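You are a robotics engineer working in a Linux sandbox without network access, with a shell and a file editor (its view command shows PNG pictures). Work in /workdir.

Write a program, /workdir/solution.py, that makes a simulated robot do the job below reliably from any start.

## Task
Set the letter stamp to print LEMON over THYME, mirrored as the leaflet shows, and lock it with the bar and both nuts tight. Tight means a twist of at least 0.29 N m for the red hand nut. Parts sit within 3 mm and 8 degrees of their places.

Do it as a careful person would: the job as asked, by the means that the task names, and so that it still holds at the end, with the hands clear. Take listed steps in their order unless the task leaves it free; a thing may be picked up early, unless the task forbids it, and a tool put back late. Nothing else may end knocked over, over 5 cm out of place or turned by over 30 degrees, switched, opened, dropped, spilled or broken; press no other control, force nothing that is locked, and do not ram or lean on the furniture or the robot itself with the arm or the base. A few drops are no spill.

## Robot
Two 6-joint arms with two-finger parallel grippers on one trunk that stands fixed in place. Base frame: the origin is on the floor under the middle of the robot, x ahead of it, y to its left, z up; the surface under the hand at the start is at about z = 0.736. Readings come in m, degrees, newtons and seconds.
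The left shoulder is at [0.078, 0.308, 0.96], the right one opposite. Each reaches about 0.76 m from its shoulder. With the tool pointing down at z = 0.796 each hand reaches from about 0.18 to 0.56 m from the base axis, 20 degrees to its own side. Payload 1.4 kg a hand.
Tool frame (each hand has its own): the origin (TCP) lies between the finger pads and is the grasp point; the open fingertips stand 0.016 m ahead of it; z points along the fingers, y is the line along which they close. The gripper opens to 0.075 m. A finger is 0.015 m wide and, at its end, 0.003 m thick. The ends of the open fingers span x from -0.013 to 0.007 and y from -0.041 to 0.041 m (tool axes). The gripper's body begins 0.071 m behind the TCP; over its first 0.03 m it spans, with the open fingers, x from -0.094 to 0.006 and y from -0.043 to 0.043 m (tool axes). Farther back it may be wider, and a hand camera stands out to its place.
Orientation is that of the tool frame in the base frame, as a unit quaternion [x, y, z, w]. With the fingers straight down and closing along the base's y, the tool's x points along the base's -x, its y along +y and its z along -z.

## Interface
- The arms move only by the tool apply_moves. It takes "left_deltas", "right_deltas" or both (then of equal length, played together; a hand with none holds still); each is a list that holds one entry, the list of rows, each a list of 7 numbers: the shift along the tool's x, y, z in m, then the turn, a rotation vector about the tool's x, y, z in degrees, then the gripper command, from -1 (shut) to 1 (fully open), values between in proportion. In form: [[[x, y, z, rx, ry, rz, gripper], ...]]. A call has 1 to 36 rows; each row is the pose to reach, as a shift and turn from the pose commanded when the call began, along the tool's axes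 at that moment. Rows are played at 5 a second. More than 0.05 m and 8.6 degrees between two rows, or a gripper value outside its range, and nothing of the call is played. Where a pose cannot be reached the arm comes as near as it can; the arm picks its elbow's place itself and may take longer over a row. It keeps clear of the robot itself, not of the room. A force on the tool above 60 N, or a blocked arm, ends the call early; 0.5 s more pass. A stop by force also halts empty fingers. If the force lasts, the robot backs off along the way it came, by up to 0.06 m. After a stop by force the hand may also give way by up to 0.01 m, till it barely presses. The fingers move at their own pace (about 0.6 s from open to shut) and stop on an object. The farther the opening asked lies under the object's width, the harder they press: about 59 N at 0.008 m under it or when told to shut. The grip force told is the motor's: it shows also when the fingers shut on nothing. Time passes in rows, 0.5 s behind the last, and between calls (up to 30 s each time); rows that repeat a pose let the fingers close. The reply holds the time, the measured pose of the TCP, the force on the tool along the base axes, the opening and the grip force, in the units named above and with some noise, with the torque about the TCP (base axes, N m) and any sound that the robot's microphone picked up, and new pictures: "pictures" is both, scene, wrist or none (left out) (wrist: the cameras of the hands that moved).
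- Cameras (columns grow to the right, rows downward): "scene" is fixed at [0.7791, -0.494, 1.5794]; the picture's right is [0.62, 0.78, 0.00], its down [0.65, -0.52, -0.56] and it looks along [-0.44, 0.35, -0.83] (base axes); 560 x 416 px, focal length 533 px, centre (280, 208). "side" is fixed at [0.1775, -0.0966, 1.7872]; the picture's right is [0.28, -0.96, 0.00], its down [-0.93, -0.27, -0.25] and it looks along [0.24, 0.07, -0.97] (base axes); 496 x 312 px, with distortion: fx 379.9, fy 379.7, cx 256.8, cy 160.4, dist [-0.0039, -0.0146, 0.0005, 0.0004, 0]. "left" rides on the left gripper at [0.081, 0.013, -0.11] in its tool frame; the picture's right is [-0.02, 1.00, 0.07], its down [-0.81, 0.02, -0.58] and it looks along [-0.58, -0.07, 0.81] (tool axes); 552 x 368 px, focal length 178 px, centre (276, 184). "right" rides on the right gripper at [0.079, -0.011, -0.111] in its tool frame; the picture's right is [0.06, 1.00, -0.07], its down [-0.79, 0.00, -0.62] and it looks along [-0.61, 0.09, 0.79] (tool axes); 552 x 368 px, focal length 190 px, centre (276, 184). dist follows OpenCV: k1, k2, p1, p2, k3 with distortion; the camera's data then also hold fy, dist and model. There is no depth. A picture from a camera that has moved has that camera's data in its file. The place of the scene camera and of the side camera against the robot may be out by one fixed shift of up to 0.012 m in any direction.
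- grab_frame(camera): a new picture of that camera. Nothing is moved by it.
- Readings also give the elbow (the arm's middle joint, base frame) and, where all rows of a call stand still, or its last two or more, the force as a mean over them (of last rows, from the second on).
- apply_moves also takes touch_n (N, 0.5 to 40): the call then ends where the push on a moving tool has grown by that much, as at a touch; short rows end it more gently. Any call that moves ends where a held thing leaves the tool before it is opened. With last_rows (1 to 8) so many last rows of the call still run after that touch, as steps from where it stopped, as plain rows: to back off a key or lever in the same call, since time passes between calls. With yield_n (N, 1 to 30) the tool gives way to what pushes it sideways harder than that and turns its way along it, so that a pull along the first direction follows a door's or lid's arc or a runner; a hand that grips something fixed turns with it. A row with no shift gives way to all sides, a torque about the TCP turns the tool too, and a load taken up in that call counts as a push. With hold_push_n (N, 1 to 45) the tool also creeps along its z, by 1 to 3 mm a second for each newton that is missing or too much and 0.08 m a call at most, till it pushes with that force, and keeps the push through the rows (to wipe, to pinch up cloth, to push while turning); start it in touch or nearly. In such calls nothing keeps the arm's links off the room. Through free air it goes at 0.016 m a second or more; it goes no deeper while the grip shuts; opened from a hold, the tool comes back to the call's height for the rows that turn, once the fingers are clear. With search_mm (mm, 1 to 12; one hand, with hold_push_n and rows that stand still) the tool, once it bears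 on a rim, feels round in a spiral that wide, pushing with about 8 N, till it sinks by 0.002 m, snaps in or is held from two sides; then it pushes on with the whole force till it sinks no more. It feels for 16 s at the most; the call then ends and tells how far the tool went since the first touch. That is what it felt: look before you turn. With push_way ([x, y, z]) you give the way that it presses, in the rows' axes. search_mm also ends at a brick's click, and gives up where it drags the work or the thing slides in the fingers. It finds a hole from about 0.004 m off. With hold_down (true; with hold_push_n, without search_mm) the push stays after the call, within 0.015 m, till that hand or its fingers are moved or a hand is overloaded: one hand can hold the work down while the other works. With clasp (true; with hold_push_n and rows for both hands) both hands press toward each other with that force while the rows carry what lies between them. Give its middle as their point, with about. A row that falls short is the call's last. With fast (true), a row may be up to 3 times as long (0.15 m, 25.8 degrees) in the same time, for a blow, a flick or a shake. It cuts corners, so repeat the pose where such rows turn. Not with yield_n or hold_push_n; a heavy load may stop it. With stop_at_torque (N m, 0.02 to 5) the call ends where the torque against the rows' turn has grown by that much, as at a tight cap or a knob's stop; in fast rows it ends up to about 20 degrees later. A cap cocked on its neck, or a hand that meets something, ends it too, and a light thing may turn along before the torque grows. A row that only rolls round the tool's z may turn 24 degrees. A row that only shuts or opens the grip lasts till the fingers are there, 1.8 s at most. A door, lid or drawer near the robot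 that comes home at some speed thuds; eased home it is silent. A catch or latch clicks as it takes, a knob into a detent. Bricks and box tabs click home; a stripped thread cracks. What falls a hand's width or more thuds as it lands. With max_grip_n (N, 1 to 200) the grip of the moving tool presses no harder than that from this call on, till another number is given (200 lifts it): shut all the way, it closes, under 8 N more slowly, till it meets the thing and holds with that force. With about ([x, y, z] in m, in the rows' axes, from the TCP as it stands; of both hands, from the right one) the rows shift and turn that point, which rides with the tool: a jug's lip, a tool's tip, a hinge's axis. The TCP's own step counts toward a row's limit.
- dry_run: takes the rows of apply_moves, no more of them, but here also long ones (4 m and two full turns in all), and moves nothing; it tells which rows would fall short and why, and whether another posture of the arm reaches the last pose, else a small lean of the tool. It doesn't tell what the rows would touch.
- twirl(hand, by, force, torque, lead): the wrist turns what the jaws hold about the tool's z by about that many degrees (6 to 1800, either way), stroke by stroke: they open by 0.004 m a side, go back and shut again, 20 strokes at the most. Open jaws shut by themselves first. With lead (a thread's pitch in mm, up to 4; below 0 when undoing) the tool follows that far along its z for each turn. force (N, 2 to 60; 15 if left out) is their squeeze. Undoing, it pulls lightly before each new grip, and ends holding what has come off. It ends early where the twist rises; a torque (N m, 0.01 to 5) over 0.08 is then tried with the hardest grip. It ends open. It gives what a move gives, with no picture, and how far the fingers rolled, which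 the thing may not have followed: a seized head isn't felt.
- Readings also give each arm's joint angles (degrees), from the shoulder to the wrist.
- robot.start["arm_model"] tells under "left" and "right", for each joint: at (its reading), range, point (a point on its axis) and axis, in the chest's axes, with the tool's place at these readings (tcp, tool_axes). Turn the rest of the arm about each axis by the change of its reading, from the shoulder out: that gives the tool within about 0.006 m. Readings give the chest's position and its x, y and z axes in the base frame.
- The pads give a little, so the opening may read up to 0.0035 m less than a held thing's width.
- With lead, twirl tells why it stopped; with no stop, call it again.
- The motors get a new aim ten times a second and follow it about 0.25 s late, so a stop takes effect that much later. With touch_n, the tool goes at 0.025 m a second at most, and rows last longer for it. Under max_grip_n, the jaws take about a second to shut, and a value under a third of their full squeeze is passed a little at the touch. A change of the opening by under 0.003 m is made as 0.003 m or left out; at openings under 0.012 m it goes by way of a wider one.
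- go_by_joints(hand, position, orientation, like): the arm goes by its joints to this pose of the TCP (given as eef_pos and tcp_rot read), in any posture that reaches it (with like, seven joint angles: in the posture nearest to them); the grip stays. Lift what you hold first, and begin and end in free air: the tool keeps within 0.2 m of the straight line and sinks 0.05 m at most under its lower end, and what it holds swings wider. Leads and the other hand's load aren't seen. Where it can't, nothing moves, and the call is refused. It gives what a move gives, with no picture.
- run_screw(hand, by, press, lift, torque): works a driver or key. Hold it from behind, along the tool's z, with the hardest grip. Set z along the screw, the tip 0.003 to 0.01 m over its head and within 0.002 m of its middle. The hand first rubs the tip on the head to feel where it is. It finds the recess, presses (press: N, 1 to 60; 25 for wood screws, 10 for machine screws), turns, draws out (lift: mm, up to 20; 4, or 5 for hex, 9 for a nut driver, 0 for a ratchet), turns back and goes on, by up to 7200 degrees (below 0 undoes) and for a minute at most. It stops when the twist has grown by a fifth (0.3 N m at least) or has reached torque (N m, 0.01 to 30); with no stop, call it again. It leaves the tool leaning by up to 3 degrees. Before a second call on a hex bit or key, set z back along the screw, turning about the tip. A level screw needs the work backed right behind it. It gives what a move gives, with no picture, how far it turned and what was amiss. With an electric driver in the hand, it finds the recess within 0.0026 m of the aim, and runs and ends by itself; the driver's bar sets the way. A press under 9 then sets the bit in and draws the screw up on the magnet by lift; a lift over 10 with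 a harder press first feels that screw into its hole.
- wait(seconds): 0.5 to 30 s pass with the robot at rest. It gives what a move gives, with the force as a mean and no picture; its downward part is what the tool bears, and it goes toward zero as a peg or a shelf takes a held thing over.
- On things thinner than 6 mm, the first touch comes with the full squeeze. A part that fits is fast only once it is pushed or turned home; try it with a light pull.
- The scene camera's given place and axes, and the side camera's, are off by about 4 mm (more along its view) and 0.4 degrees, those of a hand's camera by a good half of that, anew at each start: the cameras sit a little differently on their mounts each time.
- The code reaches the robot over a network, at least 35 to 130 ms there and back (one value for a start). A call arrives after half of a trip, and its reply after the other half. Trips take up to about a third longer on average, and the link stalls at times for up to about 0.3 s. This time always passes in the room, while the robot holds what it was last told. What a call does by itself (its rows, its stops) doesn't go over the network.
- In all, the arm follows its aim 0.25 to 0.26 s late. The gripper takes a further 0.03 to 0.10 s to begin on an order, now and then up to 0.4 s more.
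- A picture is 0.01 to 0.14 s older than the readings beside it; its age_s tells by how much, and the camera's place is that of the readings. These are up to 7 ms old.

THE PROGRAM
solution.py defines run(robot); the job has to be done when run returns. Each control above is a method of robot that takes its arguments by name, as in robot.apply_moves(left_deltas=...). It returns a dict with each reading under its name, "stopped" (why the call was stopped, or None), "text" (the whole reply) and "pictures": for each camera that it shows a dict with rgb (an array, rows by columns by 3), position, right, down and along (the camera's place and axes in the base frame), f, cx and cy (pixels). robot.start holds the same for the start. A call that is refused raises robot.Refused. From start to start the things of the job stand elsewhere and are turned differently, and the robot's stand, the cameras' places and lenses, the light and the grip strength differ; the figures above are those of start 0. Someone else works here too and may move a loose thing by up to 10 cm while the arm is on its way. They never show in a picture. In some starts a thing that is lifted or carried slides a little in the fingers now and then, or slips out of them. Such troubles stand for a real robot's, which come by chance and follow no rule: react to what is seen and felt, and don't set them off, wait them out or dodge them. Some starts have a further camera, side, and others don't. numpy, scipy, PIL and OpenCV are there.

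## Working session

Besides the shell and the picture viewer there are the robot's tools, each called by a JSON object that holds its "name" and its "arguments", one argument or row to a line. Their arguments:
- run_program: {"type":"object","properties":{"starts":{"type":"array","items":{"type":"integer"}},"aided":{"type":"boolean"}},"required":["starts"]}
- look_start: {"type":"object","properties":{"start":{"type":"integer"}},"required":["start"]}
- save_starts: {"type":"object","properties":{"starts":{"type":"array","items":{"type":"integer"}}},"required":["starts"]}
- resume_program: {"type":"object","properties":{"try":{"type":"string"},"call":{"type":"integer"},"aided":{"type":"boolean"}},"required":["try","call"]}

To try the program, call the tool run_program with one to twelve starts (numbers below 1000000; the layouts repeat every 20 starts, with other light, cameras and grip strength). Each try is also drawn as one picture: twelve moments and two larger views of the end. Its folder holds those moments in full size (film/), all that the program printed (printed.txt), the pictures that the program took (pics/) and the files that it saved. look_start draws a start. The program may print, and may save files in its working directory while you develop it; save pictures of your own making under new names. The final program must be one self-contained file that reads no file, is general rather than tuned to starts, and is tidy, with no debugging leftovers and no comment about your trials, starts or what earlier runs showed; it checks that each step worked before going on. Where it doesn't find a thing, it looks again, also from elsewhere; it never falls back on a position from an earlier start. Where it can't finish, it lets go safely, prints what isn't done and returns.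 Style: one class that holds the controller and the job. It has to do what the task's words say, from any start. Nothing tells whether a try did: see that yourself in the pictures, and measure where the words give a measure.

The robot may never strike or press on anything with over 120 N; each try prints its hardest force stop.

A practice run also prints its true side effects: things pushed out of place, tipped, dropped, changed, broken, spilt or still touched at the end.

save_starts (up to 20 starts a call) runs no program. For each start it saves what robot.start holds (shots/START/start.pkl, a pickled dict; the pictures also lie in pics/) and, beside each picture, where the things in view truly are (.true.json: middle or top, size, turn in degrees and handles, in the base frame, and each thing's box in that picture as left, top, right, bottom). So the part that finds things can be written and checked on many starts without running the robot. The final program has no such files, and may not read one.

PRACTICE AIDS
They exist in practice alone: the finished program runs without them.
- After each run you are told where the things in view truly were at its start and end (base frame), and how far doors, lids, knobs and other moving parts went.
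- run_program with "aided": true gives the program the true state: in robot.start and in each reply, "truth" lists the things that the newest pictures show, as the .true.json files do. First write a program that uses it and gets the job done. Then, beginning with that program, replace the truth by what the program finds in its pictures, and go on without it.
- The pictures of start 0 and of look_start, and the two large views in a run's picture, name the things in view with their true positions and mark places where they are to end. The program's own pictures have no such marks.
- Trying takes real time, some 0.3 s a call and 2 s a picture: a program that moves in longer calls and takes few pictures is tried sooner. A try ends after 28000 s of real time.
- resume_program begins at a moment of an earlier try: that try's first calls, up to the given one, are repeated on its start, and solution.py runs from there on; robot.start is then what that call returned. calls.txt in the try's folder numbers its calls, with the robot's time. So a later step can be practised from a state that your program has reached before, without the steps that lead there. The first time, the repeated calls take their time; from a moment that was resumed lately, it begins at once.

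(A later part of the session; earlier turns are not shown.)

```bash
cd /workdir && sed -n 331,700p src/p8_do.py
```

```text
    def brace_stamp(self, hand, seat):
        """Stands the shut fingers beside the stamp's far end and leaves them there."""
        self.require_stamp(self.view_from_above([hand], self.middle_of(self.stamp), 0.2, TRAVEL_HEIGHT) or self.look(hand))
        poses, costs = (values[0] for values in self.bracing_effort(hand, seat, self.stamp.pose[None]))
        pose = poses[(costs + self.crowding(poses, SHUT, self.stamp)).argmin()]
        off = shift(*0.012 * np.sign(seat[1]) * self.stamp.pose[:2, 1])
        self.arms[hand].opening = SHUT
        self.move_over(hand, off @ pose)
        self.glide(hand, off @ pose, pose)
        self.arms[hand].parked = True

    def turn_nut(self, hand, poses, drag):
        """Turns the held nut by half a turn, or in small steps from where it resists; gives the twist that it took at the end."""
        roll, twist = -90, 0.0
        while roll < 82 and twist < TIGHT:
            rolls = np.linspace(roll, 90, 2 + int(90 - roll) // 6)
            resisted = not self.follow(hand, poses(rolls, -0.004), stop_at_torque=0.25)
            roll = max(roll, to_vector(inv(poses(0)) @ self.tool(hand))[5]) if resisted else 90
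            twist = 0.0 if resisted else self.reply[hand + "_torque"][2] - drag
            note("  stroke", resisted, roll, twist, self.reply[hand + "_opening"] * 1000, self.reply[hand + "_ft_force"], spy(self, hand, self.pending()[0]))
            while (resisted or 0.15 < twist < TIGHT) and roll < 100:
                resisted, roll = False, roll + 4
                self.follow(hand, poses(np.array([roll - 2, roll]), -0.004))
                twist = self.reply[hand + "_torque"][2] - drag
                note("  step", roll, twist, self.reply[hand + "_ft_force"], self.reply[other_than(hand) + "_ft_force"])
        if twist > 0.1:
            self.glide(hand, poses(roll - 10 * twist), speed=0.02)
        return twist

    def tighten(self, seat):
        """Screws a nut down in half turns until the twist has risen enough, while the other hand braces the stamp."""
        def poses(roll, lift=0.0):
            return upright(hand, shift(z=height + lift) @ self.seat_pose(seat), roll) @ grip

        hand, grips = HANDS[self.seat_effort(seat, self.stamp.pose[None]).argmin()], grips_of("nut", self.scale)
        grip, (width, _, thickness) = grips.poses[grips.fitting.argmin()], self.size_of("nut")
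        height, drags = 0.0, [0.1]
        if not self.is_seated(hand, seat):
            self.fitted = self.fitted[:-1]
            raise InterruptedError("the nut has come off")
        self.brace_stamp(other_than(hand), seat)
        self.move_over(hand, poses(0))
        self.require_stamp(self.look(hand))
        height = self.feel(hand, poses(0, thickness - lowest(grip, finger_corners(1, 0))), 0.006)
        self.glide(hand, poses(0, 0.022))
        self.set_fingers(hand, width + FINGER_ROOM)
        self.aim_at(hand, seat)
        for _ in range(24):
            self.glide(hand, poses(0, 0.022), poses(-90, 0.022), speed=0.1)
            self.glide(hand, poses(-90))
            self.set_fingers(hand, SHUT)
            if abs(self.reply[hand + "_opening"] - width) > 0.004:
                raise InterruptedError("the grip missed the nut")
            twist = self.turn_nut(hand, poses, np.median(drags))
            if twist < 0.1:
                drags.append(self.reply[hand + "_torque"][2])
                height -= THREAD / 2 * MM
            self.set_fingers(hand, width + 0.007)
            self.glide(hand, shift(z=0.022) @ self.tool(hand), speed=0.1)
            self.arms[hand].opening = width + FINGER_ROOM
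            if twist >= TIGHT:
                self.tight += (seat,)
                note("TIGHT", twist, spy(self, hand, seat))
                return
        raise InterruptedError("the nut did not tighten")

    def fit_part(self, seat):
        """Fits a part, or else brings it to where it can be taken in a better grip."""
        self.berth = self.stamp.pose
        thing = self.find(seat[0])
        if self.reach_effort(thing, thing.pose[None])[0] > (30 if thing.name in STROKES else 6):
            self.rake_in(thing)
            return
        plan = self.plan(thing, seat, direct=thing.name == seat[0])
        if np.isinf(plan.cost):
            raise RuntimeError(f"the {seat[0]} can't be brought to its seat")
        self.pick(thing, plan)
        hand = plan.hand
        if plan.spot is not None:
            self.set_down(hand, plan.spot)
            self.relays += 1
            return
        way = {"block": self.insert_block, "bar": self.lay_bar, "nut": self.start_nut}[kind_of(seat[0])]
        for attempt in range(5):
            place = upright(hand, self.seat_pose(seat)) if seat[0] == "nut" else self.seat_pose(seat)
            self.move_over(hand, place @ inv(thing.held))
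            self.require_stamp(self.look(hand))
            if way(hand, seat, attempt):
                break
        else:
            raise InterruptedError("a part did not go in")
        self.release(hand, 0.007)
        if not self.is_seated(hand, seat):
            self.take_back(hand, thing, seat)
            raise InterruptedError("a part was not in its seat")
        self.forget(thing)
        self.fitted, self.relays, self.burdens = self.fitted + (seat,), 0, {}
        note("FITTED", seat, seated(self, seat))

    # ------------------------------------------------------------ the job

    def free(self, hand):
        """Empties and raises a hand."""
        arm, opening = self.arms[hand], self.reply[hand + "_opening"]
        load = arm.load
        if load and opening < 0.4 * load.width:
            arm.load, load.checked, pose = None, False, self.tool(hand) @ load.held
            load.pose = shift(*pose[:2, 3], self.table) @ turn(2, heading(pose[:, 0]))
            note("DROPPED", load.name)
        elif load and load is self.stamp:
            self.touch_down(hand, shift(z=self.table - (self.tool(hand) @ load.held)[2, 3]) @ self.tool(hand))
            self.release(hand)
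        elif load:
            self.put_aside(hand)
        elif arm.opening == SHUT and opening > 0.003:
            self.set_fingers(hand, opening + 0.008)
        self.rise(hand)

    def recover(self):
        """Frees both hands; where one is hindered, the other makes way for the next try."""
        for hand in HANDS:
            try:
                self.free(hand)
            except InterruptedError:
                self.travel(other_than(hand), PARK[other_than(hand)])
                raise

    def advance(self):
        """Takes the next step of the job."""
        seat = self.pending()[0]
        if self.ground is None:
            self.look_round()
        elif self.arrange_stamp():
            (self.tighten if seat in self.fitted else self.fit_part)(seat)

    def work(self):
        restore(self)  #dev
        steps = Counter()
        while self.pending():
            steps[self.pending()[0]] += 1
            if steps[self.pending()[0]] > (16 if self.fitted else 30) or self.reply["t"] > PATIENCE:
                raise RuntimeError("there were too many setbacks")
            try:
                self.recover()
                keep(self)  #dev
                self.advance()
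            except (InterruptedError, self.robot.Refused) as setback:
                note("SETBACK", setback)

    def withdraw(self):
        """Lets go of everything and takes both hands clear."""
        for _ in range(3):
            with suppress(InterruptedError, RuntimeError, self.robot.Refused):
                self.recover()
                keep(self)  #dev
                for hand in HANDS:
                    self.arms[hand].opening, self.arms[hand].parked = OPEN, False
                    self.park(hand)
                return

    def run(self):
        try:
            self.work()
        except RuntimeError as reason:
            note("GAVE UP", reason)
            print(f"Not done, as {reason}: " + ", ".join(seat[0] for seat in self.pending()))
        self.withdraw()


def run(robot):
    StampSetter(robot).run()
```

```bash
cd /workdir && cat src/p6_look.py
```

```text
    # ------------------------------------------------------------ the look round

    def spot_stamp(self):
        """Rough pose of the stamp: the one on which the cameras agree best."""
        shape, found = shape_of("stamp", self.scale, self.fitted), []
        for camera in self.robot.start["pictures"]:
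            if camera in HANDS:
                view = self.look(camera)
            else:
                picture = self.robot.grab_frame(camera=camera)["pictures"][camera]
                view = make_view(picture, camera_pose(picture))
            poses = shift(0.5, 0, self.table) @ turn(2, np.arange(-180, 0, 10))
            for likeness, guess in seek(view, shape, poses, self.table + PLATE * MM, 0.36, 0.003, 3):
                match = fit(view, shape, guess, [15, 15, 15, 3, 3, 10])
                found.append((likeness * (0.3 + match.score) * match.seen, guess))
        support = [sum(score for score, other in found if norm(other[:3, 3] - pose[:3, 3]) < 0.04) + own for own, pose in found]
        note("spot", max(support, default=0))
        return found[np.argmax(support)][1] if max(support, default=0) > 0.7 else None

    def survey(self, x, y):
        """Pictures of the table round a point, from many postures of both arms."""
        views = []
        for hand in HANDS:
            side = np.sign(ARM_BASE[hand][1])
            across = np.linspace(np.clip(y + side * 0.4, -0.48, 0.48), y / 2 + side * 0.04, 4)
            spots = ([(x - 0.14, y, 0) for y in across] + [(x, y, side * roll) for roll in (-80, 0, 80)]
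                     + [(x + 0.1, y, side * 70) for y in across[::-1]] + [(x - 0.02, y, side * -60) for y in across[:3]])
            views += [self.view_from_above([hand], np.array([*spot, self.table + PLATE * MM]), 0.19, 0.11, roll)
                      for *spot, roll in spots]
        return [view for view in views if view]

    def place_of(self, sighting):
        """Pose of what a picture showed, by the present knowledge of the arm's errors and the parts' scale."""
        local = sighting.local.copy()
        local[:3, 3] *= self.scale / sighting.scale
        return sighting.view.pose @ local

    def calibrate(self, views, groups):
        """Finds the arms' errors, the table's height and the parts' scale with which the sightings of each thing agree."""
        sightings = [sighting for group in groups for sighting in group]
        owner = np.repeat(np.arange(len(groups)), [len(group) for group in groups])
        local = np.array([sighting.local for sighting in sightings])
        joints = np.array([sighting.view.joints for sighting in sightings])
        hands = np.array([sighting.view.hand for sighting in sightings])
        scales = np.array([sighting.scale for sighting in sightings])
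        noise = np.diag(np.square([0.8, 0.8, 0.8, 0.25, 0.25, 0.25]))
        weights = np.array([inv(np.linalg.cholesky(inv(sighting.firmness + 1e-4 * np.eye(6)) + noise)) for sighting in sightings])
        yaws = np.array([heading(self.place_of(sighting)[:, 0]) for sighting in sightings])
        periods = np.array([SYMMETRY.get(sighting.name, 180) for sighting in sightings])
        places = np.array([[*self.place_of(group[0])[:2, 3] / MM, 0, heading(self.place_of(group[0])[:, 0])] for group in groups])
        flips = np.round((yaws - places[owner, 3]) / periods) * periods
        lifts = np.array([0.3 if group[0].name == "stamp" else 2.0 for group in groups])

        def adopt(values):
            for hand, errors in zip(HANDS, values[2:34].reshape(2, -1)):
                self.arms[hand].errors = errors * ERROR_SPREAD
            self.table, self.scale = ROUGH_TABLE_HEIGHT + 0.007 * values[0], 1 + 0.05 * values[1]
            return values[34:].reshape(-1, 4)

        def residuals(values, tolerance):
            x, y, lift, yaw = adopt(values)[owner].T
            seen = local.copy()
            seen[:, :3, 3] *= (self.scale / scales)[:, None]
            for hand in HANDS:
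                seen[hands == hand] = self.true_pose(hand, joints[hands == hand]) @ self.mount(hand) @ seen[hands == hand]
            error = to_vector(shift(-x * MM, -y * MM, -self.table - lift * MM) @ seen @ turn(2, -yaw - flips)) / VECTOR_UNIT
            error = np.einsum("nij,nj->ni", weights, error)
            error /= (1 + (error**2).sum(1, keepdims=True) / tolerance**2)**0.42
            return np.concatenate([error.ravel(), values[:34], values[36::4] / lifts])

        values = np.concatenate([[(self.table - ROUGH_TABLE_HEIGHT) / 0.007, (self.scale - 1) / 0.05],
                                 *(self.arms[hand].errors / ERROR_SPREAD for hand in HANDS), places.ravel()])
        for tolerance in (10, 3):
            values = least_squares(residuals, values, args=(tolerance,), max_nfev=20, ftol=1e-4).x
        adopt(values)
        note("calib", len(sightings), self.table * 1000, self.scale * 100)
        for view in views:
            view.pose = self.true_pose(view.hand, view.joints) @ self.mount(view.hand)

    def sight_stamp(self, view, fitted, poses, reach, rises=(0,)):
        """The stamp in a picture, sought round the given poses; at several heights while the arm's errors are unknown."""
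        shape = shape_of("stamp", self.scale, fitted)
        found = [item for rise in rises
                 for item in seek(view, shape, shift(z=rise) @ poses, poses[0, 2, 3] + rise + PLATE * MM, reach, 0.003)]
        likeness, guess = max(found, key=lambda item: item[0], default=(0, None))
        spread = [15, 15, 15, 4, 4, 10] if len(rises) > 1 else [8, 8, 2, 0.4, 0.4, 6]
        return [match_part(view, "stamp", self.scale, guess, spread, (2, 1), fitted)] if likeness > 0.3 else []

    def group(self, sightings, tolerance, label=str):
        """Sightings that show one and the same thing, the clearest first."""
        groups = []
        for sighting in sorted(sightings, key=lambda sighting: -sighting.quality):
            gaps = [norm((self.place_of(sighting) - self.place_of(group[0]))[:2, 3])
                    if label(group[0].name) == label(sighting.name) else np.inf for group in groups]
            if min(gaps, default=np.inf) < tolerance:
                groups[np.argmin(gaps)].append(sighting)
            else:
                groups.append([sighting])
        return groups

    def sight_all(self, views, kinds):
        return [sighting for view, kind in product(views, kinds)
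                for sighting in sight(view, kind, np.array([*view.pose[:2, 3], self.table]), 0.24, self.scale, 2.0)]

    def middle_of(self, thing):
        return apply(thing.pose, [0, 0, self.size_of(thing.name)[2] / 2])

    def enlist(self, views, sightings):
        """Adds the things that the sightings show, and as unread blocks of no trust whatever else stands out."""
        clutter, places = mosaic(views, np.array([*self.middle, self.table + 0.008]), GROUND_CELL, standing_out)
        clutter, found = blur(clutter, 1.5), []
        for group in self.group(sightings, 0.008, kind_of):
            weights = np.array([0.55 * item.quality**3 * (0.25 / norm(item.local[:3, 3]))**4 for item in group])
            votes = [weights[[other.name == item.name for other in group]].sum() for item in group]
            best = group[np.argmax(votes + 0.01 * weights)]
            trust = min(max(votes), 0.3) if best.name == "?" else max(votes)
            if trust > (0.2 if best.name == "?" else 0.6) or self.ground_at(clutter, self.place_of(best)[:3, 3]) > 0.2:
                found.append(SimpleNamespace(name=best.name, pose=self.place_of(best), trust=trust, checked=False))
        found.sort(key=lambda thing: (thing.name != "stamp", -thing.trust))
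        found += [SimpleNamespace(name="?", pose=shift(*places[at][:2], self.table), trust=0.0, checked=False)
                  for at in peaks(clutter, 0.25, 3, 80)]
        for thing in found:
            x, y = thing.pose[:2, 3] - self.middle
            room = self.room_at(thing.pose[:3, 3], trust=-1)
            if room > 0.004 if thing.trust > 0.3 else room > 0.011 and -0.28 < x < 0.26 and abs(y) < 0.55:
                self.things.append(thing)

    def map_ground(self, views):
        """Maps the mats and how far each point of the table lies from an edge of a mat or of the known table."""
        plan, places = mosaic(views, np.array([*self.middle, self.table]), GROUND_CELL,
                              lambda tone: np.dstack([tone[..., 1] - tone[..., 0], np.gradient(tone, axis=1)]))
        x, y = places[..., 0], places[..., 1]
        sure = np.array([self.middle_of(thing) for thing in self.things if thing.trust > 0.3])
        low, high = sure.min(0), np.maximum(sure.max(0), self.middle_of(self.stamp) + 0.09)
        self.limits[0] = high[0]
        self.widen_limits(low, high)
        mats = np.zeros(x.shape, np.uint8)
        green = (plan[..., 0] > 0.4) & (x > low[0]) & (x < self.limits[0])
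        for outline in cv2.findContours(green.astype(np.uint8), cv2.RETR_EXTERNAL, cv2.CHAIN_APPROX_SIMPLE)[0]:
            if cv2.contourArea(outline) * GROUND_CELL**2 > 0.003:
                cv2.fillConvexPoly(mats, np.round(cv2.boxPoints(cv2.minAreaRect(outline))).astype(np.int32), 1)
        edges = []
        for slope in np.arange(-0.2, 0.2, 0.01):
            nearest = (sure[:, 0] - slope * sure[:, 1]).min()
            line = np.round((nearest - x + slope * y) / GROUND_CELL)
            edges += [(norm(plan[line == k, 1:].clip(-0.1, 0.1).sum(0)), slope, nearest - k * GROUND_CELL) for k in range(4, 36)]
        _, slope, front = max(edges)
        note("front edge", slope, front, max(edges)[0], np.median([e[0] for e in edges]))
        inside = x - slope * y - front
        known = (inside > 0.008) & (x < high[0]) & (y > low[1] - 0.1) & (y < high[1] + 0.1)
        footing = sum(ndimage.distance_transform_edt(known & (mats == on), GROUND_CELL) for on in (0, 1))
        self.ground = SimpleNamespace(places=places, mats=mats, footing=footing, inside=inside)

    def ground_at(self, layer, points):
        """Values of a map of the table at the given points."""
        cells = np.round((points[..., :2] - self.middle) / GROUND_CELL * [1, -1]).astype(int) + len(layer) // 2
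        return layer[cells[..., 1].clip(0, len(layer) - 1), cells[..., 0].clip(0, len(layer) - 1)]

    def look_round(self):
        """Finds the stamp, then the arms' errors, the loose parts and the free table."""
        for hand in HANDS:
            self.park(hand)
        rough = self.spot_stamp()
        if rough is None:
            for hand in HANDS:
                self.view_from_above([hand], np.array([0.48, ARM_BASE[hand][1] / 3, self.table]), 0.3, 0.15)
                rough = self.spot_stamp() if rough is None else rough
        if rough is None:
            raise RuntimeError("the stamp is not in view")
        self.middle = rough[:2, 3]
        self.limits = rough[[0, 1, 1], 3] + [0.11, -0.48, 0.48]
        views = self.survey(*self.middle)
        self.views = views  #dev
        stamps = [sighting for view in views
                  for sighting in self.sight_stamp(view, (), rough @ turn(2, [-7, 0, 7]), 0.09, np.arange(-0.03, 0.04, 0.012))
                  if sighting.quality > 0.6]
        if len(stamps) < 3:
            raise InterruptedError("the stamp was not seen clearly")
        self.calibrate(views, [max(self.group(stamps, 0.06), key=len)])
        parts = self.sight_all(views, ("block", "nut", "bar"))
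        for tolerance in (0.02, 0.01):
            self.calibrate(views, [group for group in self.group(stamps + parts, tolerance) if len(group) > 2])
        self.enlist(views, max(self.group(stamps, 0.008), key=len) + parts + self.sight_all(views, ["?"]))
        self.stamp = self.things[0]
        self.map_ground(views)
        note("things", *[f"{t.name}:{t.trust:.2f}{versus(self, t)}" for t in self.things if t.trust or "FALSE" not in versus(self, t)], len(self.things))
        note("errors", *[self.arms[h].errors for h in HANDS])

    # ------------------------------------------------------------ keeping track of things

    def hide_load(self, view):
        load = self.arms[view.hand].load
        if load:
            fingers = np.concatenate([finger_corners(side, load.width) for side in (-1, 1)])
            for corners in (apply(load.held, self.corners_of(load.name, 0.003)), fingers):
                hide(view, apply(self.tool(view.hand), corners))

    def locate_stamp(self, view, loose=()):
        """Renews the stamp's pose from a picture, with `loose` parts lying on it; False if the picture doesn't show it."""
        self.hide_load(view)
        fitted = self.fitted + loose
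        guess = shift(*self.stamp.pose[:2, 3], self.table) @ turn(2, heading(self.stamp.pose[:, 0]))
        found = [match_part(view, "stamp", self.scale, guess, [8, 8, 2, 0.4, 0.4, 4], (2, 1), fitted)]
        found += self.sight_stamp(view, fitted, guess @ turn(2, [-5, 0, 5]), 0.03)
        if max(sighting.quality for sighting in found) < 0.55:
            found += self.sight_stamp(view, fitted, guess @ turn(2, np.arange(0, 360, 6)), 0.25)
        best = max(found, key=lambda sighting: sighting.quality)
        note("  stamp", [f.quality for f in found], best.seen, to_vector(inv(guess) @ best.pose) / VECTOR_UNIT)
        if best.quality > 0.42:
            self.stamp.pose = nearest_turn("stamp", best.pose, guess)
        return best.quality > 0.42

    def search_stamp(self, hand):
        """Looks for the stamp from higher up and from several sides, also where the fixed cameras see it."""
        self.arms[other_than(hand)].parked = False
        for roll, distance in product((0, 70, -70), (0.28, 0.2)):
            rough = self.spot_stamp() if roll and distance < 0.25 else None
            if rough is not None:
                self.stamp.pose = nearest_turn("stamp", rough, self.stamp.pose)
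            view = self.view_from_above([hand], self.stamp.pose[:3, 3], distance, TRAVEL_HEIGHT, roll)
            if view and self.locate_stamp(view):
                return
        raise RuntimeError("the stamp is not in view")

    def confirm(self, view, thing):
        """Refines a loose thing's place from a close picture; gives how clearly the picture shows it there, turned that way.

        The thing is sought on the level, or, if it is seen from low down, on a slope that faces the camera.
        """
        ray = (thing.pose - view.pose)[:3, 3]
        line = view.pose[:3, 3] + np.outer(np.linspace(0, 0.93, 30), ray)
        for other in self.things:
            if other is not thing and other.trust > 0.3 and gap(line, other.pose, self.size_of(other.name)).min() < 0.003:
                hide(view, apply(other.pose, self.corners_of(other.name, 0.001)))
        slope = max(0.0, 45 - np.degrees(np.arcsin(-ray[2] / norm(ray))))
        frame = turn(1, slope) @ turn(2, -heading(ray))
        view, pose = altered(view, pose=frame @ view.pose), frame @ thing.pose
        top = apply(pose, [0, 0, self.size_of(thing.name)[2]])[2]
        found = seek(view, shape_of(thing.name, self.scale), pose[None], top, 0.014, 0.002 if thing.name == "bar" else 0.001)
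        matches = [match_part(view, thing.name, self.scale, guess, (4, 4, 0.1, 0.05, 0.05, 0.3 if slope else 1.5))
                   for guess in [pose] + [guess for _, guess in found]]
        best = max(matches, key=lambda match: match.quality)
        note("  confirm", thing.name, [m.quality for m in matches], best.score, best.detail, best.seen, to_vector(inv(pose) @ best.pose) / VECTOR_UNIT)
        snap(best, "confirm")  #dev
        if best.quality > 0.3:
            thing.pose = inv(frame) @ best.pose
        return best.quality

    def check_spot(self, view, thing, spot):
        """Makes sure that the table is bare where a thing is to be put; any edge there is marked on the map."""
        self.hide_load(view)
        for other in self.things:
            if other.trust > 0.3 and other is not self.arms[view.hand].load:
                hide(view, apply(other.pose, self.corners_of(other.name, 0.006) * [1, 1, 1 + (other is self.stamp)]))
        light, clear, places = plan_view(view, spot[:3, 3], 0.11, 0.002)
        edges = places[(norm(edge_field(np.log(light + 0.004)), axis=2) > 0.17**2) & (cv2.erode(np.uint8(clear), disc(2)) > 0)]
        edges = edges[gap(edges, spot, self.size_of(thing.name)) < 0.005]
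        if len(edges) > 8:
            for edge in edges:
                self.ground.footing = np.minimum(self.ground.footing, norm(self.ground.places - edge, axis=2) - 0.006).clip(0)
            raise InterruptedError("the place was not free")

    def sight_near(self, view, thing):
        """The best sighting at a thing's place, or else one nearby that may be the same part and is not known as another."""
        def plausible(sighting):
            middle = self.middle_of(sighting)
            margin = 0.02 if sighting.name == "?" else -0.01
            return (self.room_at(middle, thing, 0.3) > 0.004 and self.ground_at(self.ground.inside, middle) > margin
                    and (norm((middle - centre)[:2]) < 0.03 or len({thing.name, sighting.name} - {"?"}) < 2))

        centre = self.middle_of(thing)
        centre[2] = self.table + self.ground_at(self.ground.mats, centre) * MAT * MM
        for reach in (0.02, 0.14)[:1 + (thing.trust > 0.3)]:
            found = [sighting for guise in guises_of(kind_of(thing.name))
                     for sighting in sight(view, guise, centre, reach, self.scale) if plausible(sighting)]
            note("  near", thing.name, reach, [(f.name, f.quality) for f in found])
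            if found:
                return max(found, key=lambda sighting: sighting.quality - 0.3 * (sighting.name == "?"))
        return None

    def examine(self, thing):
        """Looks at a thing from several sides until two readings agree; strikes it off the list if it isn't there."""
        readings, seen = [altered(thing)], False
        for roll in (None, -60, 60, 0):
            view = self.view_from_above(HANDS, self.middle_of(thing), 0.15, TRAVEL_HEIGHT, roll)
            best = view and self.sight_near(view, thing)
            if best:
                thing.name, thing.pose, thing.checked, seen = best.name, best.pose, True, True
                note("  at", versus(self, thing))
                if any(alike(best, reading, 0.008) for reading in readings):
                    thing.trust = 1.0
                    self.widen_limits(self.middle_of(thing))
                    return
                readings.append(best)
            elif not seen and (thing.trust <= 0.3 or roll is not None):
                break
        thing.trust = 0.1
        if not seen:
            self.forget(thing)

    def forget(self, thing):
        self.things = [other for other in self.things if other is not thing]

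    def find(self, name):
        """The loose part of that name, or else a block that has yet to be stood up and read."""
        wanted, kind = [seat[0] for seat in self.pending()], kind_of(name)
        for searches in range(3):
            if searches:
                views = self.survey(*self.middle + [0.06 * (3 - 2 * searches), 0])
                self.things = [thing for thing in self.things if thing.trust > 0.3 and kind_of(thing.name) != kind]
                self.enlist(views, self.sight_all(views, guises_of(kind)))
            while True:
                known = [thing for thing in self.things if thing.trust > 0.3 and kind_of(thing.name) == kind]
                names = [thing.name for thing in known]
                for thing in known:
                    if thing.name == name and thing.checked:
                        return thing
                doubtful = [thing for thing in self.things if kind_of(thing.name) == kind and not thing.checked
                            and (thing.trust or "?" not in names)
                            and (thing.name == name or thing.trust < 0.6 or names.count(thing.name) > wanted.count(thing.name))]
                if not doubtful:
                    break
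                self.examine(max(doubtful, key=lambda thing: (thing.name == name, thing.name in wanted, thing.trust)))
            if "?" in names:
                return known[names.index("?")]
        raise RuntimeError(f"no {name} was found")
```

```bash
cd /workdir && cat dev/rec.py | head -150; cat dev/ed.py dev/mk.sh dev/sb.sh dev/nt.sh dev/nr.sh; sh dev/sb.sh 043
```

```text
# ---- development recorder
import pickle as _pk, traceback as _tb, time as _time, zlib as _zl
_run=run;CAP=1900
class _Rec:
    def __init__(s,r): s.r=r;s.start=r.start;s.Refused=r.Refused;s.log=[];s.add('start',{},r.start)
    def add(s,n,kw,o):
        o=dict(o);o['pictures']={c:dict(p,rgb=_zl.crc32(np.ascontiguousarray(p['rgb']).tobytes())) for c,p in (o.get('pictures') or {}).items()};s.log.append((n,kw,o))
    def __getattr__(s,n):
        def f(**kw):
            if len(s.log)>CAP: raise ValueError('CALL CAP')
            o=getattr(s.r,n)(**kw);s.add(n,kw,o);return o
        return f
_notes=[]
def note(*a):
    _notes.append(f"[{len(_R.log)-1} p{sum(bool(l[2]['pictures']) for l in _R.log)-1} {[l[2]['t'] for l in _R.log if 't' in l[2]][-1]:.0f}s] "+' '.join(_fmt(x) for x in a))
def run(robot):
    global _R
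    _R=_Rec(robot);t0=_time.process_time()
    try: _run(_R)
    except Exception: _notes.append(_tb.format_exc());print(_notes[-1][-120:])
    finally:
        note('cpu',_time.process_time()-t0)
        _pk.dump(_R.log,open('log.pkl','wb'));open('notes.txt','w').write('\n'.join(_notes)+'\n')
def tname(t):
    n=t['name'];return 'stamp' if 'stamp block' in n else 'nut' if 'nut' in n else 'bar' if 'bar' in n else n[7].upper() if 'block' in n else 'mat'
def versus(J,th,back=None):
    c=J.middle_of(th);L=[l[2]['truth'] for l in _R.log if l[2].get('truth') and l[2]['pictures']];T=sum(L[-1:] if th.checked else L,[])
    T=[t for t in T if tname(t)!='mat']
    if not T: return ''
    t=min(T,key=lambda t:norm(c[:2]-t['centre'][:2]));e=(c-t['centre'])*1000
    if norm(e[:2])>25: return '(FALSE)'
    return '('+('' if tname(t)==th.name else '!'+tname(t)+' ')+f"{e[0]:.0f},{e[1]:.0f},{e[2]:.0f};{wrap(heading(th.pose[:,0])-t['yaw'],SYMMETRY.get(th.name,360)):.0f}"+(f";T{t['tilt']}" if t['tilt'] else '')+')'
_snaps=[]
def snap(m,tag):
    if hasattr(m,'debug'):
        _snaps.append((len(_R.log)-1,f'{tag} {m.name} {m.score:.2f}',m.debug[0].astype(np.float16),m.debug[1].astype(np.float16)));_pk.dump(_snaps[-1],open('snaps.pkl','ab'))
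def keep(J):
    note('keep');_pk.dump((len(_R.log)-1,{k:v for k,v in vars(J).items() if k not in('robot','reply','views')}),open('states.pkl','ab'))
    open('notes.txt','w').write('\n'.join(_notes)+'\n')
def restore(J):
    if '_STATE' not in globals(): return False
    import base64;vars(J).update(_pk.loads(_zl.decompress(base64.b64decode(_STATE))));[vars(J).setdefault(k,v) for k,v in (("relays",0),("burdens",{}))];[[vars(a).setdefault(k,v) for k,v in (("trim",np.zeros(6)),("adrift",False))] for a in J.arms.values()];return True
def seated(J,seat):
    T=[l[2]['truth'] for l in _R.log if l[2].get('truth')][-1:];T=sum(T,[]);S=[t for t in T if tname(t)=='stamp']
    if not S: return ''
    s=S[0];y=heading(J.stamp.pose[:,0]);P=shift(*s['centre'][:2],s['foot_top_z'][0])@turn(2,y+wrap(s['yaw']-y,180))@shift(*np.multiply(seat[1:],s['size'][0]/180))
    C=[(apply(inv(P),t['centre'])*1000-[0,0,J.size_of(seat[0])[2]*500],wrap(t['yaw']-heading(P[:,0])),t['tilt']) for t in T if tname(t)==seat[0]]
    if not C: return 'unseen'
    e,y,t=min(C,key=lambda c:norm(c[0]));return f'true {e.round(1).tolist()} yaw {y:.0f} tilt {t}'
def _fmt(x,n=2):
    if isinstance(x,(float,np.floating)): return f'{round(float(x),n):g}'
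    if isinstance(x,(list,tuple,np.ndarray)) and np.ndim(np.array(x,object)): return '['+' '.join(_fmt(y,1 if isinstance(y,(float,np.floating)) and abs(y)>1 else 2) for y in x)+']'
    return str(x)
SPY=True
def spy(J,hand,seat):
    if not SPY or 'truth' not in J.reply: return ''
    T=J.robot.grab_frame(camera=hand)['truth'];return seated(J,seat)+str([(t['yaw'],t['tilt']) for t in T if tname(t)=='stamp'])+str([(tname(t),t['tilt']) for t in T if t['tilt']>2 and len(tname(t))==1])
import re,glob
def _file(pat):
    F=[f for f in sorted(glob.glob('/workdir/src/p*.py')) if re.search(pat,open(f).read(),re.M)];assert len(F)==1,(pat,F);return F[0]
def sub(a,b):
    f=_file(re.escape(a));s=open(f).read();assert s.count(a)==1,(f,a,s.count(a));open(f,'w').write(s.replace(a,b))
def method(name,new):
    f=_file(r'^    def '+name+r'\(');s=open(f).read();m=re.search(r'^    def '+name+r'\(.*?(?=\n+    def |\n+    # ---|\n+def |\n+class |\n*\Z)',s,re.S|re.M)
    a,b=s[:m.start()],s[m.end():]
    open(f,'w').write(a+new.strip('\n')+b if new.strip() else a.rstrip('\n')+b)
def function(name,new):
    f=_file(r'^def '+name+r'\(');s=open(f).read();m=re.search(r'^def '+name+r'\(.*?(?=\n+[^\s]|\n*\Z)',s,re.S|re.M)
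    a,b=s[:m.start()],s[m.end():]
    open(f,'w').write(a+new.strip('\n')+b if new.strip() else a.rstrip('\n')+b)
#!/bin/sh
cd /workdir; cat src/p*.py "$@" dev/rec.py > solution.py; python -m py_compile solution.py && wc -l solution.py
#!/bin/sh
# setbacks only
for r in "$@"; do echo "== $r: $(sh /workdir/dev/nt.sh $r 'SETB|DROP|GAVE|Error|FITTED .(bar|nut)|TIGHT' 70 | sed 's/ p[0-9]* / /; s/SETBACK //; s/FITTED \[\([a-z]*\).*/+\1/; s/\(TIGHT [0-9.]*\).*/\1/; s/was not in its/not in/' | tr '\n' ';')"; done
#!/bin/sh
# nt.sh run [grep -E pattern] : short notes
grep -E -e "${2:-.}" /workdir/runs/$1/notes.txt | grep -v -e settle -e keep | sed 's/^\[\([0-9]*\) \(p[0-9]*\) [0-9]*s\] */\1 \2 /' | cut -c1-${3:-200}
#!/bin/sh
# nr.sh run from to [exclude regex] [width]: notes between two calls
sh /workdir/dev/nt.sh $1 . ${5:-170} | awk -v a=$2 -v b=$3 '$1>=a && $1<=b' | grep -v -E "${4:-zzzz}"
== 043: grep: /workdir/runs/043/notes.txt: No such file or directory
```

```bash
cd /workdir && sh dev/sb.sh $(ls runs | grep ^043); cat src/p7_plan.py
```

```text
== 043_start100: 167 the place was not free;612 the hand was hindered;726 +bar;764 +nut;883 TIGHT 0.44;1003 GAVE UP no nut was found;
== 043_start101: 631 +bar;702 +nut;817 TIGHT 0.45;921 +nut;1043 TIGHT 0.53;
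== 043_start102: 619 +bar;663 +nut;787 TIGHT 0.49;796 a part not in place;864 +nut;971 TIGHT 0.57;
== 043_start103: 720 +bar;768 +nut;876 TIGHT 0.52;949 +nut;1057 TIGHT 0.46;
== 043_start104: 635 +bar;643 a part not in place;686 +nut;797 TIGHT 0.58;1558 a part did not go in;1688 +nut;1798 TIGHT 0.42;
== 043_start106: 630 the stamp not in place;794 +bar;836 +nut;983 TIGHT 0.57;1025 +nut;1045 the grip missed the nut;1069 the grip missed the nut;1095 the grip missed the nut;1103 the stamp not in place;1105 the place was not free;1261 TIGHT 0.42;
== 043_start107: 551 the place was not free;555 the place was not free;560 the place was not free;615 the load slipped out;615 DROPPED bar;636 the place was not free;715 the bar did not go down;806 +bar;1007 +nut;1139 TIGHT 0.47;1223 +nut;1351 TIGHT 0.48;
== 043_start113: 98 the place was not free;208 a part did not go in;238 the stamp not in place;394 the stamp not in place;579 a part not in place;956 the hand was hindered;986 a part not in place;995 a part not in place;1000 a part not in place;1005 a part not in place;1010 a part not in place;1119 +bar;1203 +nut;1321 TIGHT 0.51;1359 +nut;1475 TIGHT 0.54;
== 043_start211: 630 +bar;701 +nut;820 TIGHT 0.45;859 +nut;982 TIGHT 0.44;
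== 043_start214: 86 a part not in place;92 a part not in place;673 +bar;716 +nut;848 TIGHT 0.46;868 the hand was hindered;874 stopped in row 5 (right hand): the force on the tool ;882 stopped in row 5 (right hand): the force on the tool ;890 stopped in row 4 (right hand): the force on the tool ;900 the hand was hindered;911 the hand was hindered;958 the stamp not in place;1021 +nut;1147 TIGHT 0.43;
== 043_start216: 67 the place was not free;691 +bar;739 +nut;873 TIGHT 0.43;913 +nut;1048 TIGHT 0.45;
== 043_start217: 160 the place was not free;174 the place was not free;715 +bar;876 a part did not go in;899 the grip missed;905 the stamp not in place;915 the hand was hindered;926 the hand was hindered;937 the stamp not in place;947 the stamp not in place;955 the stamp not in place;966 the hand was hindered;970 a part not in place;970 GAVE UP there were too many setbacks;

    # ------------------------------------------------------------ planning

    def room_at(self, points, without=None, trust=0.0):
        """Distance from points to the nearest thing; the stamp counts as high as its type."""
        room = np.full(points.shape[:-1], 1.0)
        for thing in self.things:
            if thing is not without and thing.trust > trust:
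                size = self.size_of(thing.name) * ([1, 1, 1.8] if thing.name == "stamp" else 1)
                room = np.minimum(room, gap(points, thing.pose, size))
        return room

    def effort(self, hand, poses):
        """Cost of bringing the tool to each pose and of lifting it from there; infinite where it can't be done."""
        cost, steep = np.full(poses.shape[:-2], np.inf), poses[..., 2, 2] < -0.55
        poses = poses[steep]
        there, lifted = (strain(hand, self.joints_for(hand, shift(z=rise) @ poses)) for rise in (0, 0.03))
        cost[steep] = there + 0.3 * lifted + 2 * (1 + poses[:, 2, 2]) + np.where(self.in_bounds(hand, poses), 0, np.inf)
        for failed in self.arms[hand].failed_grasps:
            cost[steep] += 2 * np.exp(-(((poses - failed) / [0.7, 0.7, 0.7, 0.03])**2).sum((1, 2)))
        return cost

    def crowding(self, poses, opening, thing):
        """Cost of how near the open hand comes to other things and to the set type at each pose."""
        points = carry_points(poses, gripper_points(opening))
        room = self.room_at(points, thing)
        if self.fitted:
            room = np.minimum(room, gap(points, self.stamp.pose, self.size_of("stamp") * [0.45, 0.63, 1.8]))
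        return (np.maximum(0.012 - room.min(-1), 0) / 0.004)**3

    def feeling_effort(self, hand, poses, thing, opening):
        """Cost of lowering the open fingers from each grasp of a thing until they press on the surface under it."""
        deep = shift(z=lowest(thing.pose, self.corners_of(thing.name)) - lowest(poses, finger_corners(1, 0)) - 0.005) @ poses
        return self.effort(hand, deep) + self.crowding(deep, opening, thing)

    def opening_for(self, thing, width):
        """The opening with which the fingers go down round a thing; they have to clear a block's foot."""
        return max(width, self.size_of("block")[1] * (thing.name in STROKES)) + FINGER_ROOM

    def bracing_effort(self, hand, seat, stamps):
        """The poses in which a hand may brace the stamp for a nut, and their costs, for each pose of the stamp."""
        stamps = stamps @ turn(2, 180 * (seat[1] < 0))
        poses, askew = stamps[:, None] @ braces(self.scale), 1 + stamps[:, 1, 0] * np.sign(ARM_BASE[hand][1])
        return poses, self.effort(hand, poses) + (5 * askew[:, None])**2

    def fitting_effort(self, hand, seat, stamps):
        """Cost of fitting a part with each grip, for each pose of the stamp."""
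        grips, place = grips_of(kind_of(seat[0]), self.scale), self.seat_pose(seat, stamps)
        usable = np.isfinite(grips.fitting)

        def effort(poses):
            return self.effort(hand, poses[:, None] @ grips.poses[usable])

        cost = np.tile(grips.fitting, (len(stamps), 1))
        if seat[0] == "nut":
            cost[:, usable] += 2 * effort(upright(hand, place))
        elif seat[0] == "bar":
            cost[:, usable] += effort(place) + effort(place @ turn(1, BAR_PITCH)) + self.effort(hand, self.on_far_end(stamps))[:, None]
        else:
            cost[:, usable] += effort(place) + np.minimum(*(effort(place @ dipped(self.scale, side, 0, 0, 0)) for side in (-1, 1)))
        return cost

    def tightening_effort(self, hand, seat, stamps):
        return self.fitting_effort(hand, seat, stamps).min(1) + self.bracing_effort(other_than(hand), seat, stamps)[1].min(1)

    def stamp_path(self, berth):
        return between(self.stamp.pose, berth, np.linspace(0, 1, 9))

    def room_by_path(self, points, berth):
        return np.min([gap(points, pose, self.size_of("stamp")) for pose in self.stamp_path(berth)], 0)

    def resting_places(self, thing):
        """Poses in which a part could be put down for a while, and their costs."""
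        spots = self.ground.places[::5, ::5][self.ground.footing[::5, ::5] > 0.02]
        spots = spots + np.outer(self.ground_at(self.ground.mats, spots), [0, 0, MAT * MM])
        attitudes = turn(2, np.arange(0, 360, 15))
        if thing.pose[2, 2] < 0.7:
            lying = shift(*-self.middle_of(thing)[:2], -lowest(thing.pose, self.corners_of(thing.name))) @ thing.pose
            attitudes = np.concatenate([attitudes, attitudes @ lying])
        poses = shift(*spots.T)[:, None] @ attitudes
        length = self.size_of(thing.name)[0] / 2 - 0.01
        points = carry_points(poses, np.outer(np.linspace(-length, length, 7) if thing.name == "bar" else [0], [1, 0, 0]))
        room = np.minimum.reduce([self.room_at(points, thing), self.room_by_path(points, self.berth),
                                  self.ground_at(self.ground.footing, points) + 0.012]).min(-1)
        cost = (np.maximum(0.055 - room, 0) / 0.02)**2 + (np.maximum(0.03 - room, 0) / 0.003)**2 + (spots[:, 1:2] / 0.45)**6
        cost[room < 0.021] = np.inf
        tiles = np.round(spots[:, :2] / 0.06) @ [1, 100]
        order = np.argsort(cost.min(1) + 0.1 * spots[:, 0])
        chosen = order[np.unique(tiles[order], return_index=True)[1]]
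        usable = np.isfinite(cost[chosen])
        return poses[chosen][usable], cost[chosen][usable]

    def reach_effort(self, thing, poses):
        """Cost of the easiest grip on a part in each of the poses."""
        grips = grips_of(kind_of(thing.name), self.scale)
        turns = turn(2, np.arange(0, 360, 20 if thing.name == "nut" else SYMMETRY.get(thing.name, 360)))
        grasps = poses[:, None, None] @ turns[:, None] @ grips.poses
        return np.min([self.effort(hand, grasps) + grips.carrying for hand in HANDS], (0, 2, 3))

    def plan_rake(self, thing):
        """The hand that rakes a part nearer, the pose against the part that lays its shut fingers over the far edge, and the way."""
        hand = min(HANDS, key=lambda hand: norm(self.middle_of(thing) - ARM_BASE[hand]))
        outward = turn(2, heading(self.middle_of(thing) - ARM_BASE[hand]))
        points = apply(inv(outward) @ thing.pose, shape_of(thing.name, self.scale).points)
        edge = outward @ shift(points[:, 0].max() + 0.005, np.median(points[:, 1]), points[:, 2].max())
        tilts, rolls = grid((45, 50, 55), range(-100, 101, 10))
        poses = edge @ turn(1, -tilts) @ turn(2, rolls) @ DOWN @ shift(z=-TIP)
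        efforts = self.effort(hand, poses) + self.crowding(poses, SHUT, thing)
        angles, lengths = grid(range(-20, 21, 10), (0.03, 0.045, 0.06, 0.075))
        ways = (outward @ turn(2, angles) @ shift(-lengths))[:, :3, 3]
        path = self.middle_of(thing) + ways[:, None] * np.linspace(0, 1.3, 9)[:, None]
        room = np.minimum(self.room_at(path, thing).min(1), self.ground_at(self.ground.footing, path[:, 6]) + 0.012)
        costs = self.reach_effort(thing, shift(*ways.T) @ thing.pose).clip(0, 20) + (np.maximum(0.04 - room, 0) / 0.005)**2 + abs(angles) / 20
        note("rake", thing.name, hand, efforts.min(), tilts[efforts.argmin()], rolls[efforts.argmin()], costs.min(), ways[costs.argmin()])
        if np.isinf(efforts.min()):
            raise RuntimeError(f"the {thing.name} is out of reach")
        return SimpleNamespace(hand=hand, grip=inv(thing.pose) @ poses[efforts.argmin()], way=ways[costs.argmin()])

    def plan(self, thing, seat, direct=True):
        """The best hand and grip for a part, and where to put it down if it can't go to its seat in that grip.

        Putting down costs more each time, so that a part is not passed round for ever.
        """
        grips = grips_of(kind_of(thing.name), self.scale)
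        turns = turn(2, np.arange(0, 360, SYMMETRY.get(thing.name, 360)))
        holds = np.concatenate([grips.poses] * len(HANDS))
        opening, relay_cost = grips.widths.max() + FINGER_ROOM, RELAY_COST * max(self.relays, 1)

        def efforts(poses):
            return np.concatenate([self.effort(hand, poses[..., None, :, :] @ grips.poses) + grips.carrying for hand in HANDS], -1)

        slacks = np.array([0, -10, 10, -20, 20] if thing.name != "bar" and thing.pose[2, 2] > 0.7 else [0])
        starts = (thing.pose @ turns[:, None] @ turn(2, slacks)).reshape(-1, 4, 4)
        takes = efforts(starts) + np.tile(slacks / 7, len(turns))[:, None]**2
        which, ways = np.nonzero(np.isfinite(takes))
        grasps = starts[which] @ holds[ways]
        feeling = [self.feeling_effort(hand, grasps, thing, self.opening_for(thing, grips.widths.max())) for hand in HANDS]
        takes[which, ways] += self.crowding(grasps, opening, thing) + np.minimum(np.choose(ways // len(grips.poses), feeling) / 6, 2)**2
        fits = np.concatenate([self.fitting_effort(hand, seat, self.berth[None])[0] for hand in HANDS])
        take = takes.min(0)
        choices = [((take + fits).min() if direct else np.inf, (take + fits).argmin(), None)]
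        if choices[0][0] > take.min() + fits.min() + relay_cost or not direct:
            spots, spot_costs = self.resting_places(thing)
            rests = np.stack([efforts(spots @ other) for other in turns], 1) + spot_costs[:, None, None]
            onward = fits
            for _ in range(3):
                retakes = (rests + onward).reshape(len(spots), len(turns) * len(fits))
                relays = relay_cost + rests[:, 0] + np.minimum(retakes.min(1, keepdims=True), 12 * relay_cost)
                onward = np.minimum(fits, relays.min(0, initial=np.inf))
            best = np.argsort((take + relays).min(1))[:300]
            spots, total, (same, later) = spots[best], (take + relays)[best], divmod(retakes[best].argmin(1), len(fits))
            costs = total.min(1) + self.crowding(spots @ holds[total.argmin(1)], opening, thing)
            costs += np.minimum(self.crowding(spots @ turns[same] @ holds[later], opening, thing), relay_cost)
            choices += zip(costs, total.argmin(1), spots)
        cost, way, spot = min(choices, key=lambda choice: choice[0])
        hand, k = divmod(way, len(grips.poses))
        same, slack = divmod(takes[:, way].argmin(), len(slacks))
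        thing.pose = thing.pose @ turns[same]
        note("plan", thing.name, HANDS[hand], "cost", cost, "take", take[way], "grip", k, "slack", slacks[slack], "tilt", np.degrees(np.arccos(-(thing.pose @ grips.poses[k])[2, 2].clip(-1, 1))), "direct" if spot is None else spot[:2, 3])
        return SimpleNamespace(hand=HANDS[hand], grip=grips.poses[k], slack=slacks[slack], width=grips.widths[k], spot=spot, cost=cost)

    def seat_effort(self, seat, stamps):
        """Cost of a seat's work for each pose of the stamp."""
        effort = self.tightening_effort if seat[0] == "nut" else lambda *arguments: self.fitting_effort(*arguments).min(1)
        return np.array([effort(hand, seat, stamps) for hand in HANDS])

    def workload(self, stamps):
        """Cost of the rest of the job for each pose of the stamp.

        A part on the far side has to be handed over, and the stamp can be moved again once the type or the bar is in.
        """
        costs = {}
        for seat in self.pending():
            places = [thing.pose[:3, 3] for thing in self.things if thing.name == seat[0]] or [self.stamp.pose[:3, 3]]
            far = [[np.mean(norm((places - ARM_BASE[hand])[:, :2], axis=1) > 0.55)] for hand in HANDS]
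            costs[seat] = (self.seat_effort(seat, stamps) + 0.5 * RELAY_COST * np.array(far)).min(0)
        setting = [costs.pop(seat) for seat in TYPE_SEATS if seat in costs]
        locking = np.minimum(sum(costs.values()), costs.get(BAR_SEAT, np.inf) + 8 * RELAY_COST)
        return sum(setting) + np.minimum(locking, 2 * RELAY_COST if setting else np.inf)

    def in_the_way(self, berth):
        return [thing for thing in self.things if thing is not self.stamp and thing.trust and self.room_by_path(
            apply(thing.pose, box_points(*self.corners_of(thing.name)[[4, 1]], 0.03)), berth).min() < 0.012]

    def burden_of(self, thing):
        """Cost of moving a thing out of the way; spare type is to stay where it is."""
        spare = thing.trust > 0.6 and thing.name in STROKES and thing.name not in "".join(ROWS)
        return self.burdens.get(thing.name, RELAY_COST * (50 if spare else 0.7))

    def rim_of(self, stamps):
        """Points round the stamp's foot in each pose."""
        length, width, _ = self.size_of("stamp")
        return carry_points(stamps, box_points((-length / 2, -width / 2, 0.002), (length / 2, width / 2, 0.002), 0.02))

    def footing_of(self, stamps):
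        """How far within the bare table the stamp stands in each pose."""
        return self.ground_at(self.ground.footing * (1 - self.ground.mats), self.rim_of(stamps)).min(-1)

    def overhangs(self):
        return self.ground_at(self.ground.inside, self.rim_of(self.stamp.pose)).min() < 0

    def choose_berth(self):
        """The best place for the stamp, and the hand and grip that carry it there; with the bar on, it is slid by its type."""
        sliding = BAR_SEAT in self.fitted
        grips = grips_of("type" if sliding else "stamp", self.scale)
        spots = self.ground.places[::4, ::4][(self.ground.footing * (1 - self.ground.mats))[::4, ::4] > 0.04]
        berths = (shift(*spots.T)[:, None] @ turn(2, np.arange(0, 360, 10))).reshape(-1, 4, 4)
        berths = berths[self.footing_of(berths) > 0.006]
        work = self.workload(berths) + (np.maximum(0.03 - self.footing_of(berths), 0) / 0.009)**2
        best = np.argsort(work)[:400]
        berths, work, choices = berths[best], work[best], []
        for _ in range(1 if self.fitted else 2):
            start = self.stamp.pose = self.stamp.pose @ turn(2, 0 if self.fitted else 180)
            choices.append((self.workload(start[None])[0] + RELAY_COST * (10 * self.overhangs() - 1), start, start, None, 0))
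            way = norm(to_vector(inv(start) @ berths) * [8, 8, 8, 0, 0, 0.02], axis=1)
            way += [sum(map(self.burden_of, self.in_the_way(berth))) for berth in berths]
            if sliding:
                way += [2 * RELAY_COST * (self.footing_of(self.stamp_path(berth)) == 0).sum() for berth in berths]
            for hand in HANDS:
                take = (self.effort(hand, start @ grips.poses) + grips.carrying
                        + self.crowding(start @ grips.poses, grips.widths[0] + FINGER_ROOM, self.stamp))
                cost = (work + way)[:, None] + take + self.effort(hand, berths[:, None] @ grips.poses)
                which, k = np.unravel_index(cost.argmin(), cost.shape)
                choices.append((cost.min(), start, berths[which], hand, k))
        cost, self.stamp.pose, self.berth, hand, k = min(choices, key=lambda choice: choice[0])
        note("berth", cost, "work", self.workload(self.berth[None]), self.berth[:2, 3], heading(self.berth[:, 0]), "from", self.stamp.pose[:2, 3], heading(self.stamp.pose[:, 0]), hand, k, [t.name for t in self.in_the_way(self.berth)])
        if np.isinf(cost):
            raise RuntimeError("the stamp can't be brought within reach")
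        return SimpleNamespace(hand=hand, grip=grips.poses[k], slack=0, width=grips.widths[k], spot=self.berth)
```

```bash
cd /workdir && sh dev/nr.sh 043_start217 560 900 'stamp \[|touch|load |confirm' 190 | head -90
```

```text
571 p153 insert 1 -0.51 [1.6 4.1 -1.3 0.78 -0.53 -0.13] [-8.5 -0.6 7.4] attempt 0
577 p154 FITTED [M -16.5 -17 24] true [0.5, 0.1, -0.8] yaw 0 tilt 0
580 p155 near R 0.02 [[R 0.66]]
580 p155 at (-1,25,3;1)
582 p156 near A 0.02 [[A 0.88]]
582 p156 at (-4,18,3;2)
585 p157 near ? 0.02 []
588 p158 near ? 0.02 []
590 p159 near ? 0.02 []
593 p160 near ? 0.02 []
595 p161 near ? 0.02 []
598 p162 near ? 0.02 []
601 p163 near ? 0.02 [[E 0.69]]
601 p163 at (10,11,3;3)
603 p164 near E 0.02 [[E 0.65]]
603 p164 at (10,12,3;3)
603 p164 plan E right cost 0.38 take 0.03 grip 14 slack 0 tilt 10 direct
617 p167 grip 15.6 16.33 55.7 [0.99 0 0.77]
632 p170 insert 1 0.84 [-1.1 2.5 -0.3 0.34 0.14 -0.5] [1.2 -0.4 4.4] attempt 0
638 p171 FITTED [E -33 -17 24] true [-0.1, -1.1, -0.8] yaw 0 tilt 0
638 p171 berth 17.15 work [6.8] [0.45 -0.04] 90 from [0.51 -0.22] 86.08 right 135 [bar]
638 p171 plan bar right cost 54.64 take 22.12 grip 54 slack 0 tilt 29.25 [0.62 -0.39]
638 p171 berth 28.06 work [32.1] [0.51 -0.22] 86.08 from [0.51 -0.22] 86.08 None 0 []
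638 p171 plan bar right cost 31.83 take 22.12 grip 54 slack 0 tilt 29.25 [0.44 -0.11]
649 p174 grip 16.3 16.74 56.5 [1.2 0 0.19]
662 p177 berth 28.06 work [32.1] [0.51 -0.22] 86.08 from [0.51 -0.22] 86.08 None 0 []
662 p177 plan bar right cost 1.37 take 1.31 grip 59 slack 0 tilt 14.76 direct
675 p180 grip 16.1 16.74 55.4 [0.63 0 0.69]
690 p185 tap [-1.4 0] -5.46 [2.2 -0.77 29.6] true [2.2, -1.8, 28.8] yaw -180 tilt 14[(-96.0, 0)][]
691 p186 miss [0.53 -0.53]
693 p187 lower 1.01 [2.4 -2.1 17.7 -0.19 8.7 0.02] [6.5 2.6 -0.3] true [1.2, -1.9, 16.8] yaw -179 tilt 9[(-97.0, 0)][]
696 p188 lower 3.38 [0.69 -3.6 -1.2 -0.58 -0.48 -0.03] [-10.3 -3.9 2.6] true [0.0, -0.0, 0.8] yaw -180 tilt 1[(-96.0, 0)][]
715 p189 bar end 0.94
715 p189 FITTED [bar 0 0 32] true [-0.0, 0.0, -0.2] yaw -180 tilt 0
716 p189 berth 8.89 work [4.1] [0.47 -0.01] 90 from [0.52 -0.23] 86.24 right 6 []
725 p192 grip 46.9 49.39 55.4 [-0.99 0 0.66]
733 p193 berth 7.3 work [4.1] [0.47 -0.01] 90 from [0.48 -0.02] 91.16 right 7 []
741 p196 grip 46.9 49.39 56.1 [0.01 0 -0.06]
748 p197 berth 7.24 work [4.1] [0.47 -0.01] 90 from [0.48 -0.01] 89.37 right 7 []
756 p200 grip 46.5 49.39 56.9 [0.96 0 -0.66]
763 p201 berth 7.23 work [4.1] [0.47 -0.01] 90 from [0.47 -0.01] 87.43 right 7 []
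772 p204 grip 49 49.39 55.6 [0.57 0 -1]
778 p205 berth 2.25 work [6.3] [0.47 -0.01] 88.08 from [0.47 -0.01] 88.08 None 0 []
780 p206 near nut 0.02 [[nut 0.8]]
780 p206 at (7,22,3;2)
780 p206 rake nut right 0.86 55 -100 0.43 [-0.07 -0.01 0]
789 p208 berth 2.25 work [6.3] [0.47 -0.01] 88.08 from [0.47 -0.01] 88.08 None 0 []
792 p209 near nut 0.02 [[nut 0.76]]
792 p209 at (6,20,3;2)
795 p210 near nut 0.02 [[nut 0.81]]
795 p210 at (6,22,3;1)
795 p210 plan nut right cost 7.49 take 0.43 grip 30 slack 0 tilt 38 [0.44 0.15]
808 p213 grip 25.3 26.04 56.3 [-0.47 0 -0.23]
822 p216 berth 1.25 work [5.3] [0.47 -0.01] 88.08 from [0.47 -0.01] 88.08 None 0 []
822 p216 plan nut left cost 2.49 take 0 grip 15 slack 0 tilt 0.41 direct
835 p219 grip 25.1 26.04 55.9 [0.31 0 -1.2]
876 p230 SETBACK a part did not go in
888 p232 berth 6.59 work [3.1] [0.47 -0.01] 90 from [0.49 -0.01] 83.67 right 7 []
897 p235 grip 0 49.39 43.3 [-0.79 0 0.48]
899 p235 SETBACK the grip missed
900 p235 berth 6.61 work [3.1] [0.47 -0.01] 90 from [0.48 -0.01] 84.96 left 21 []
```

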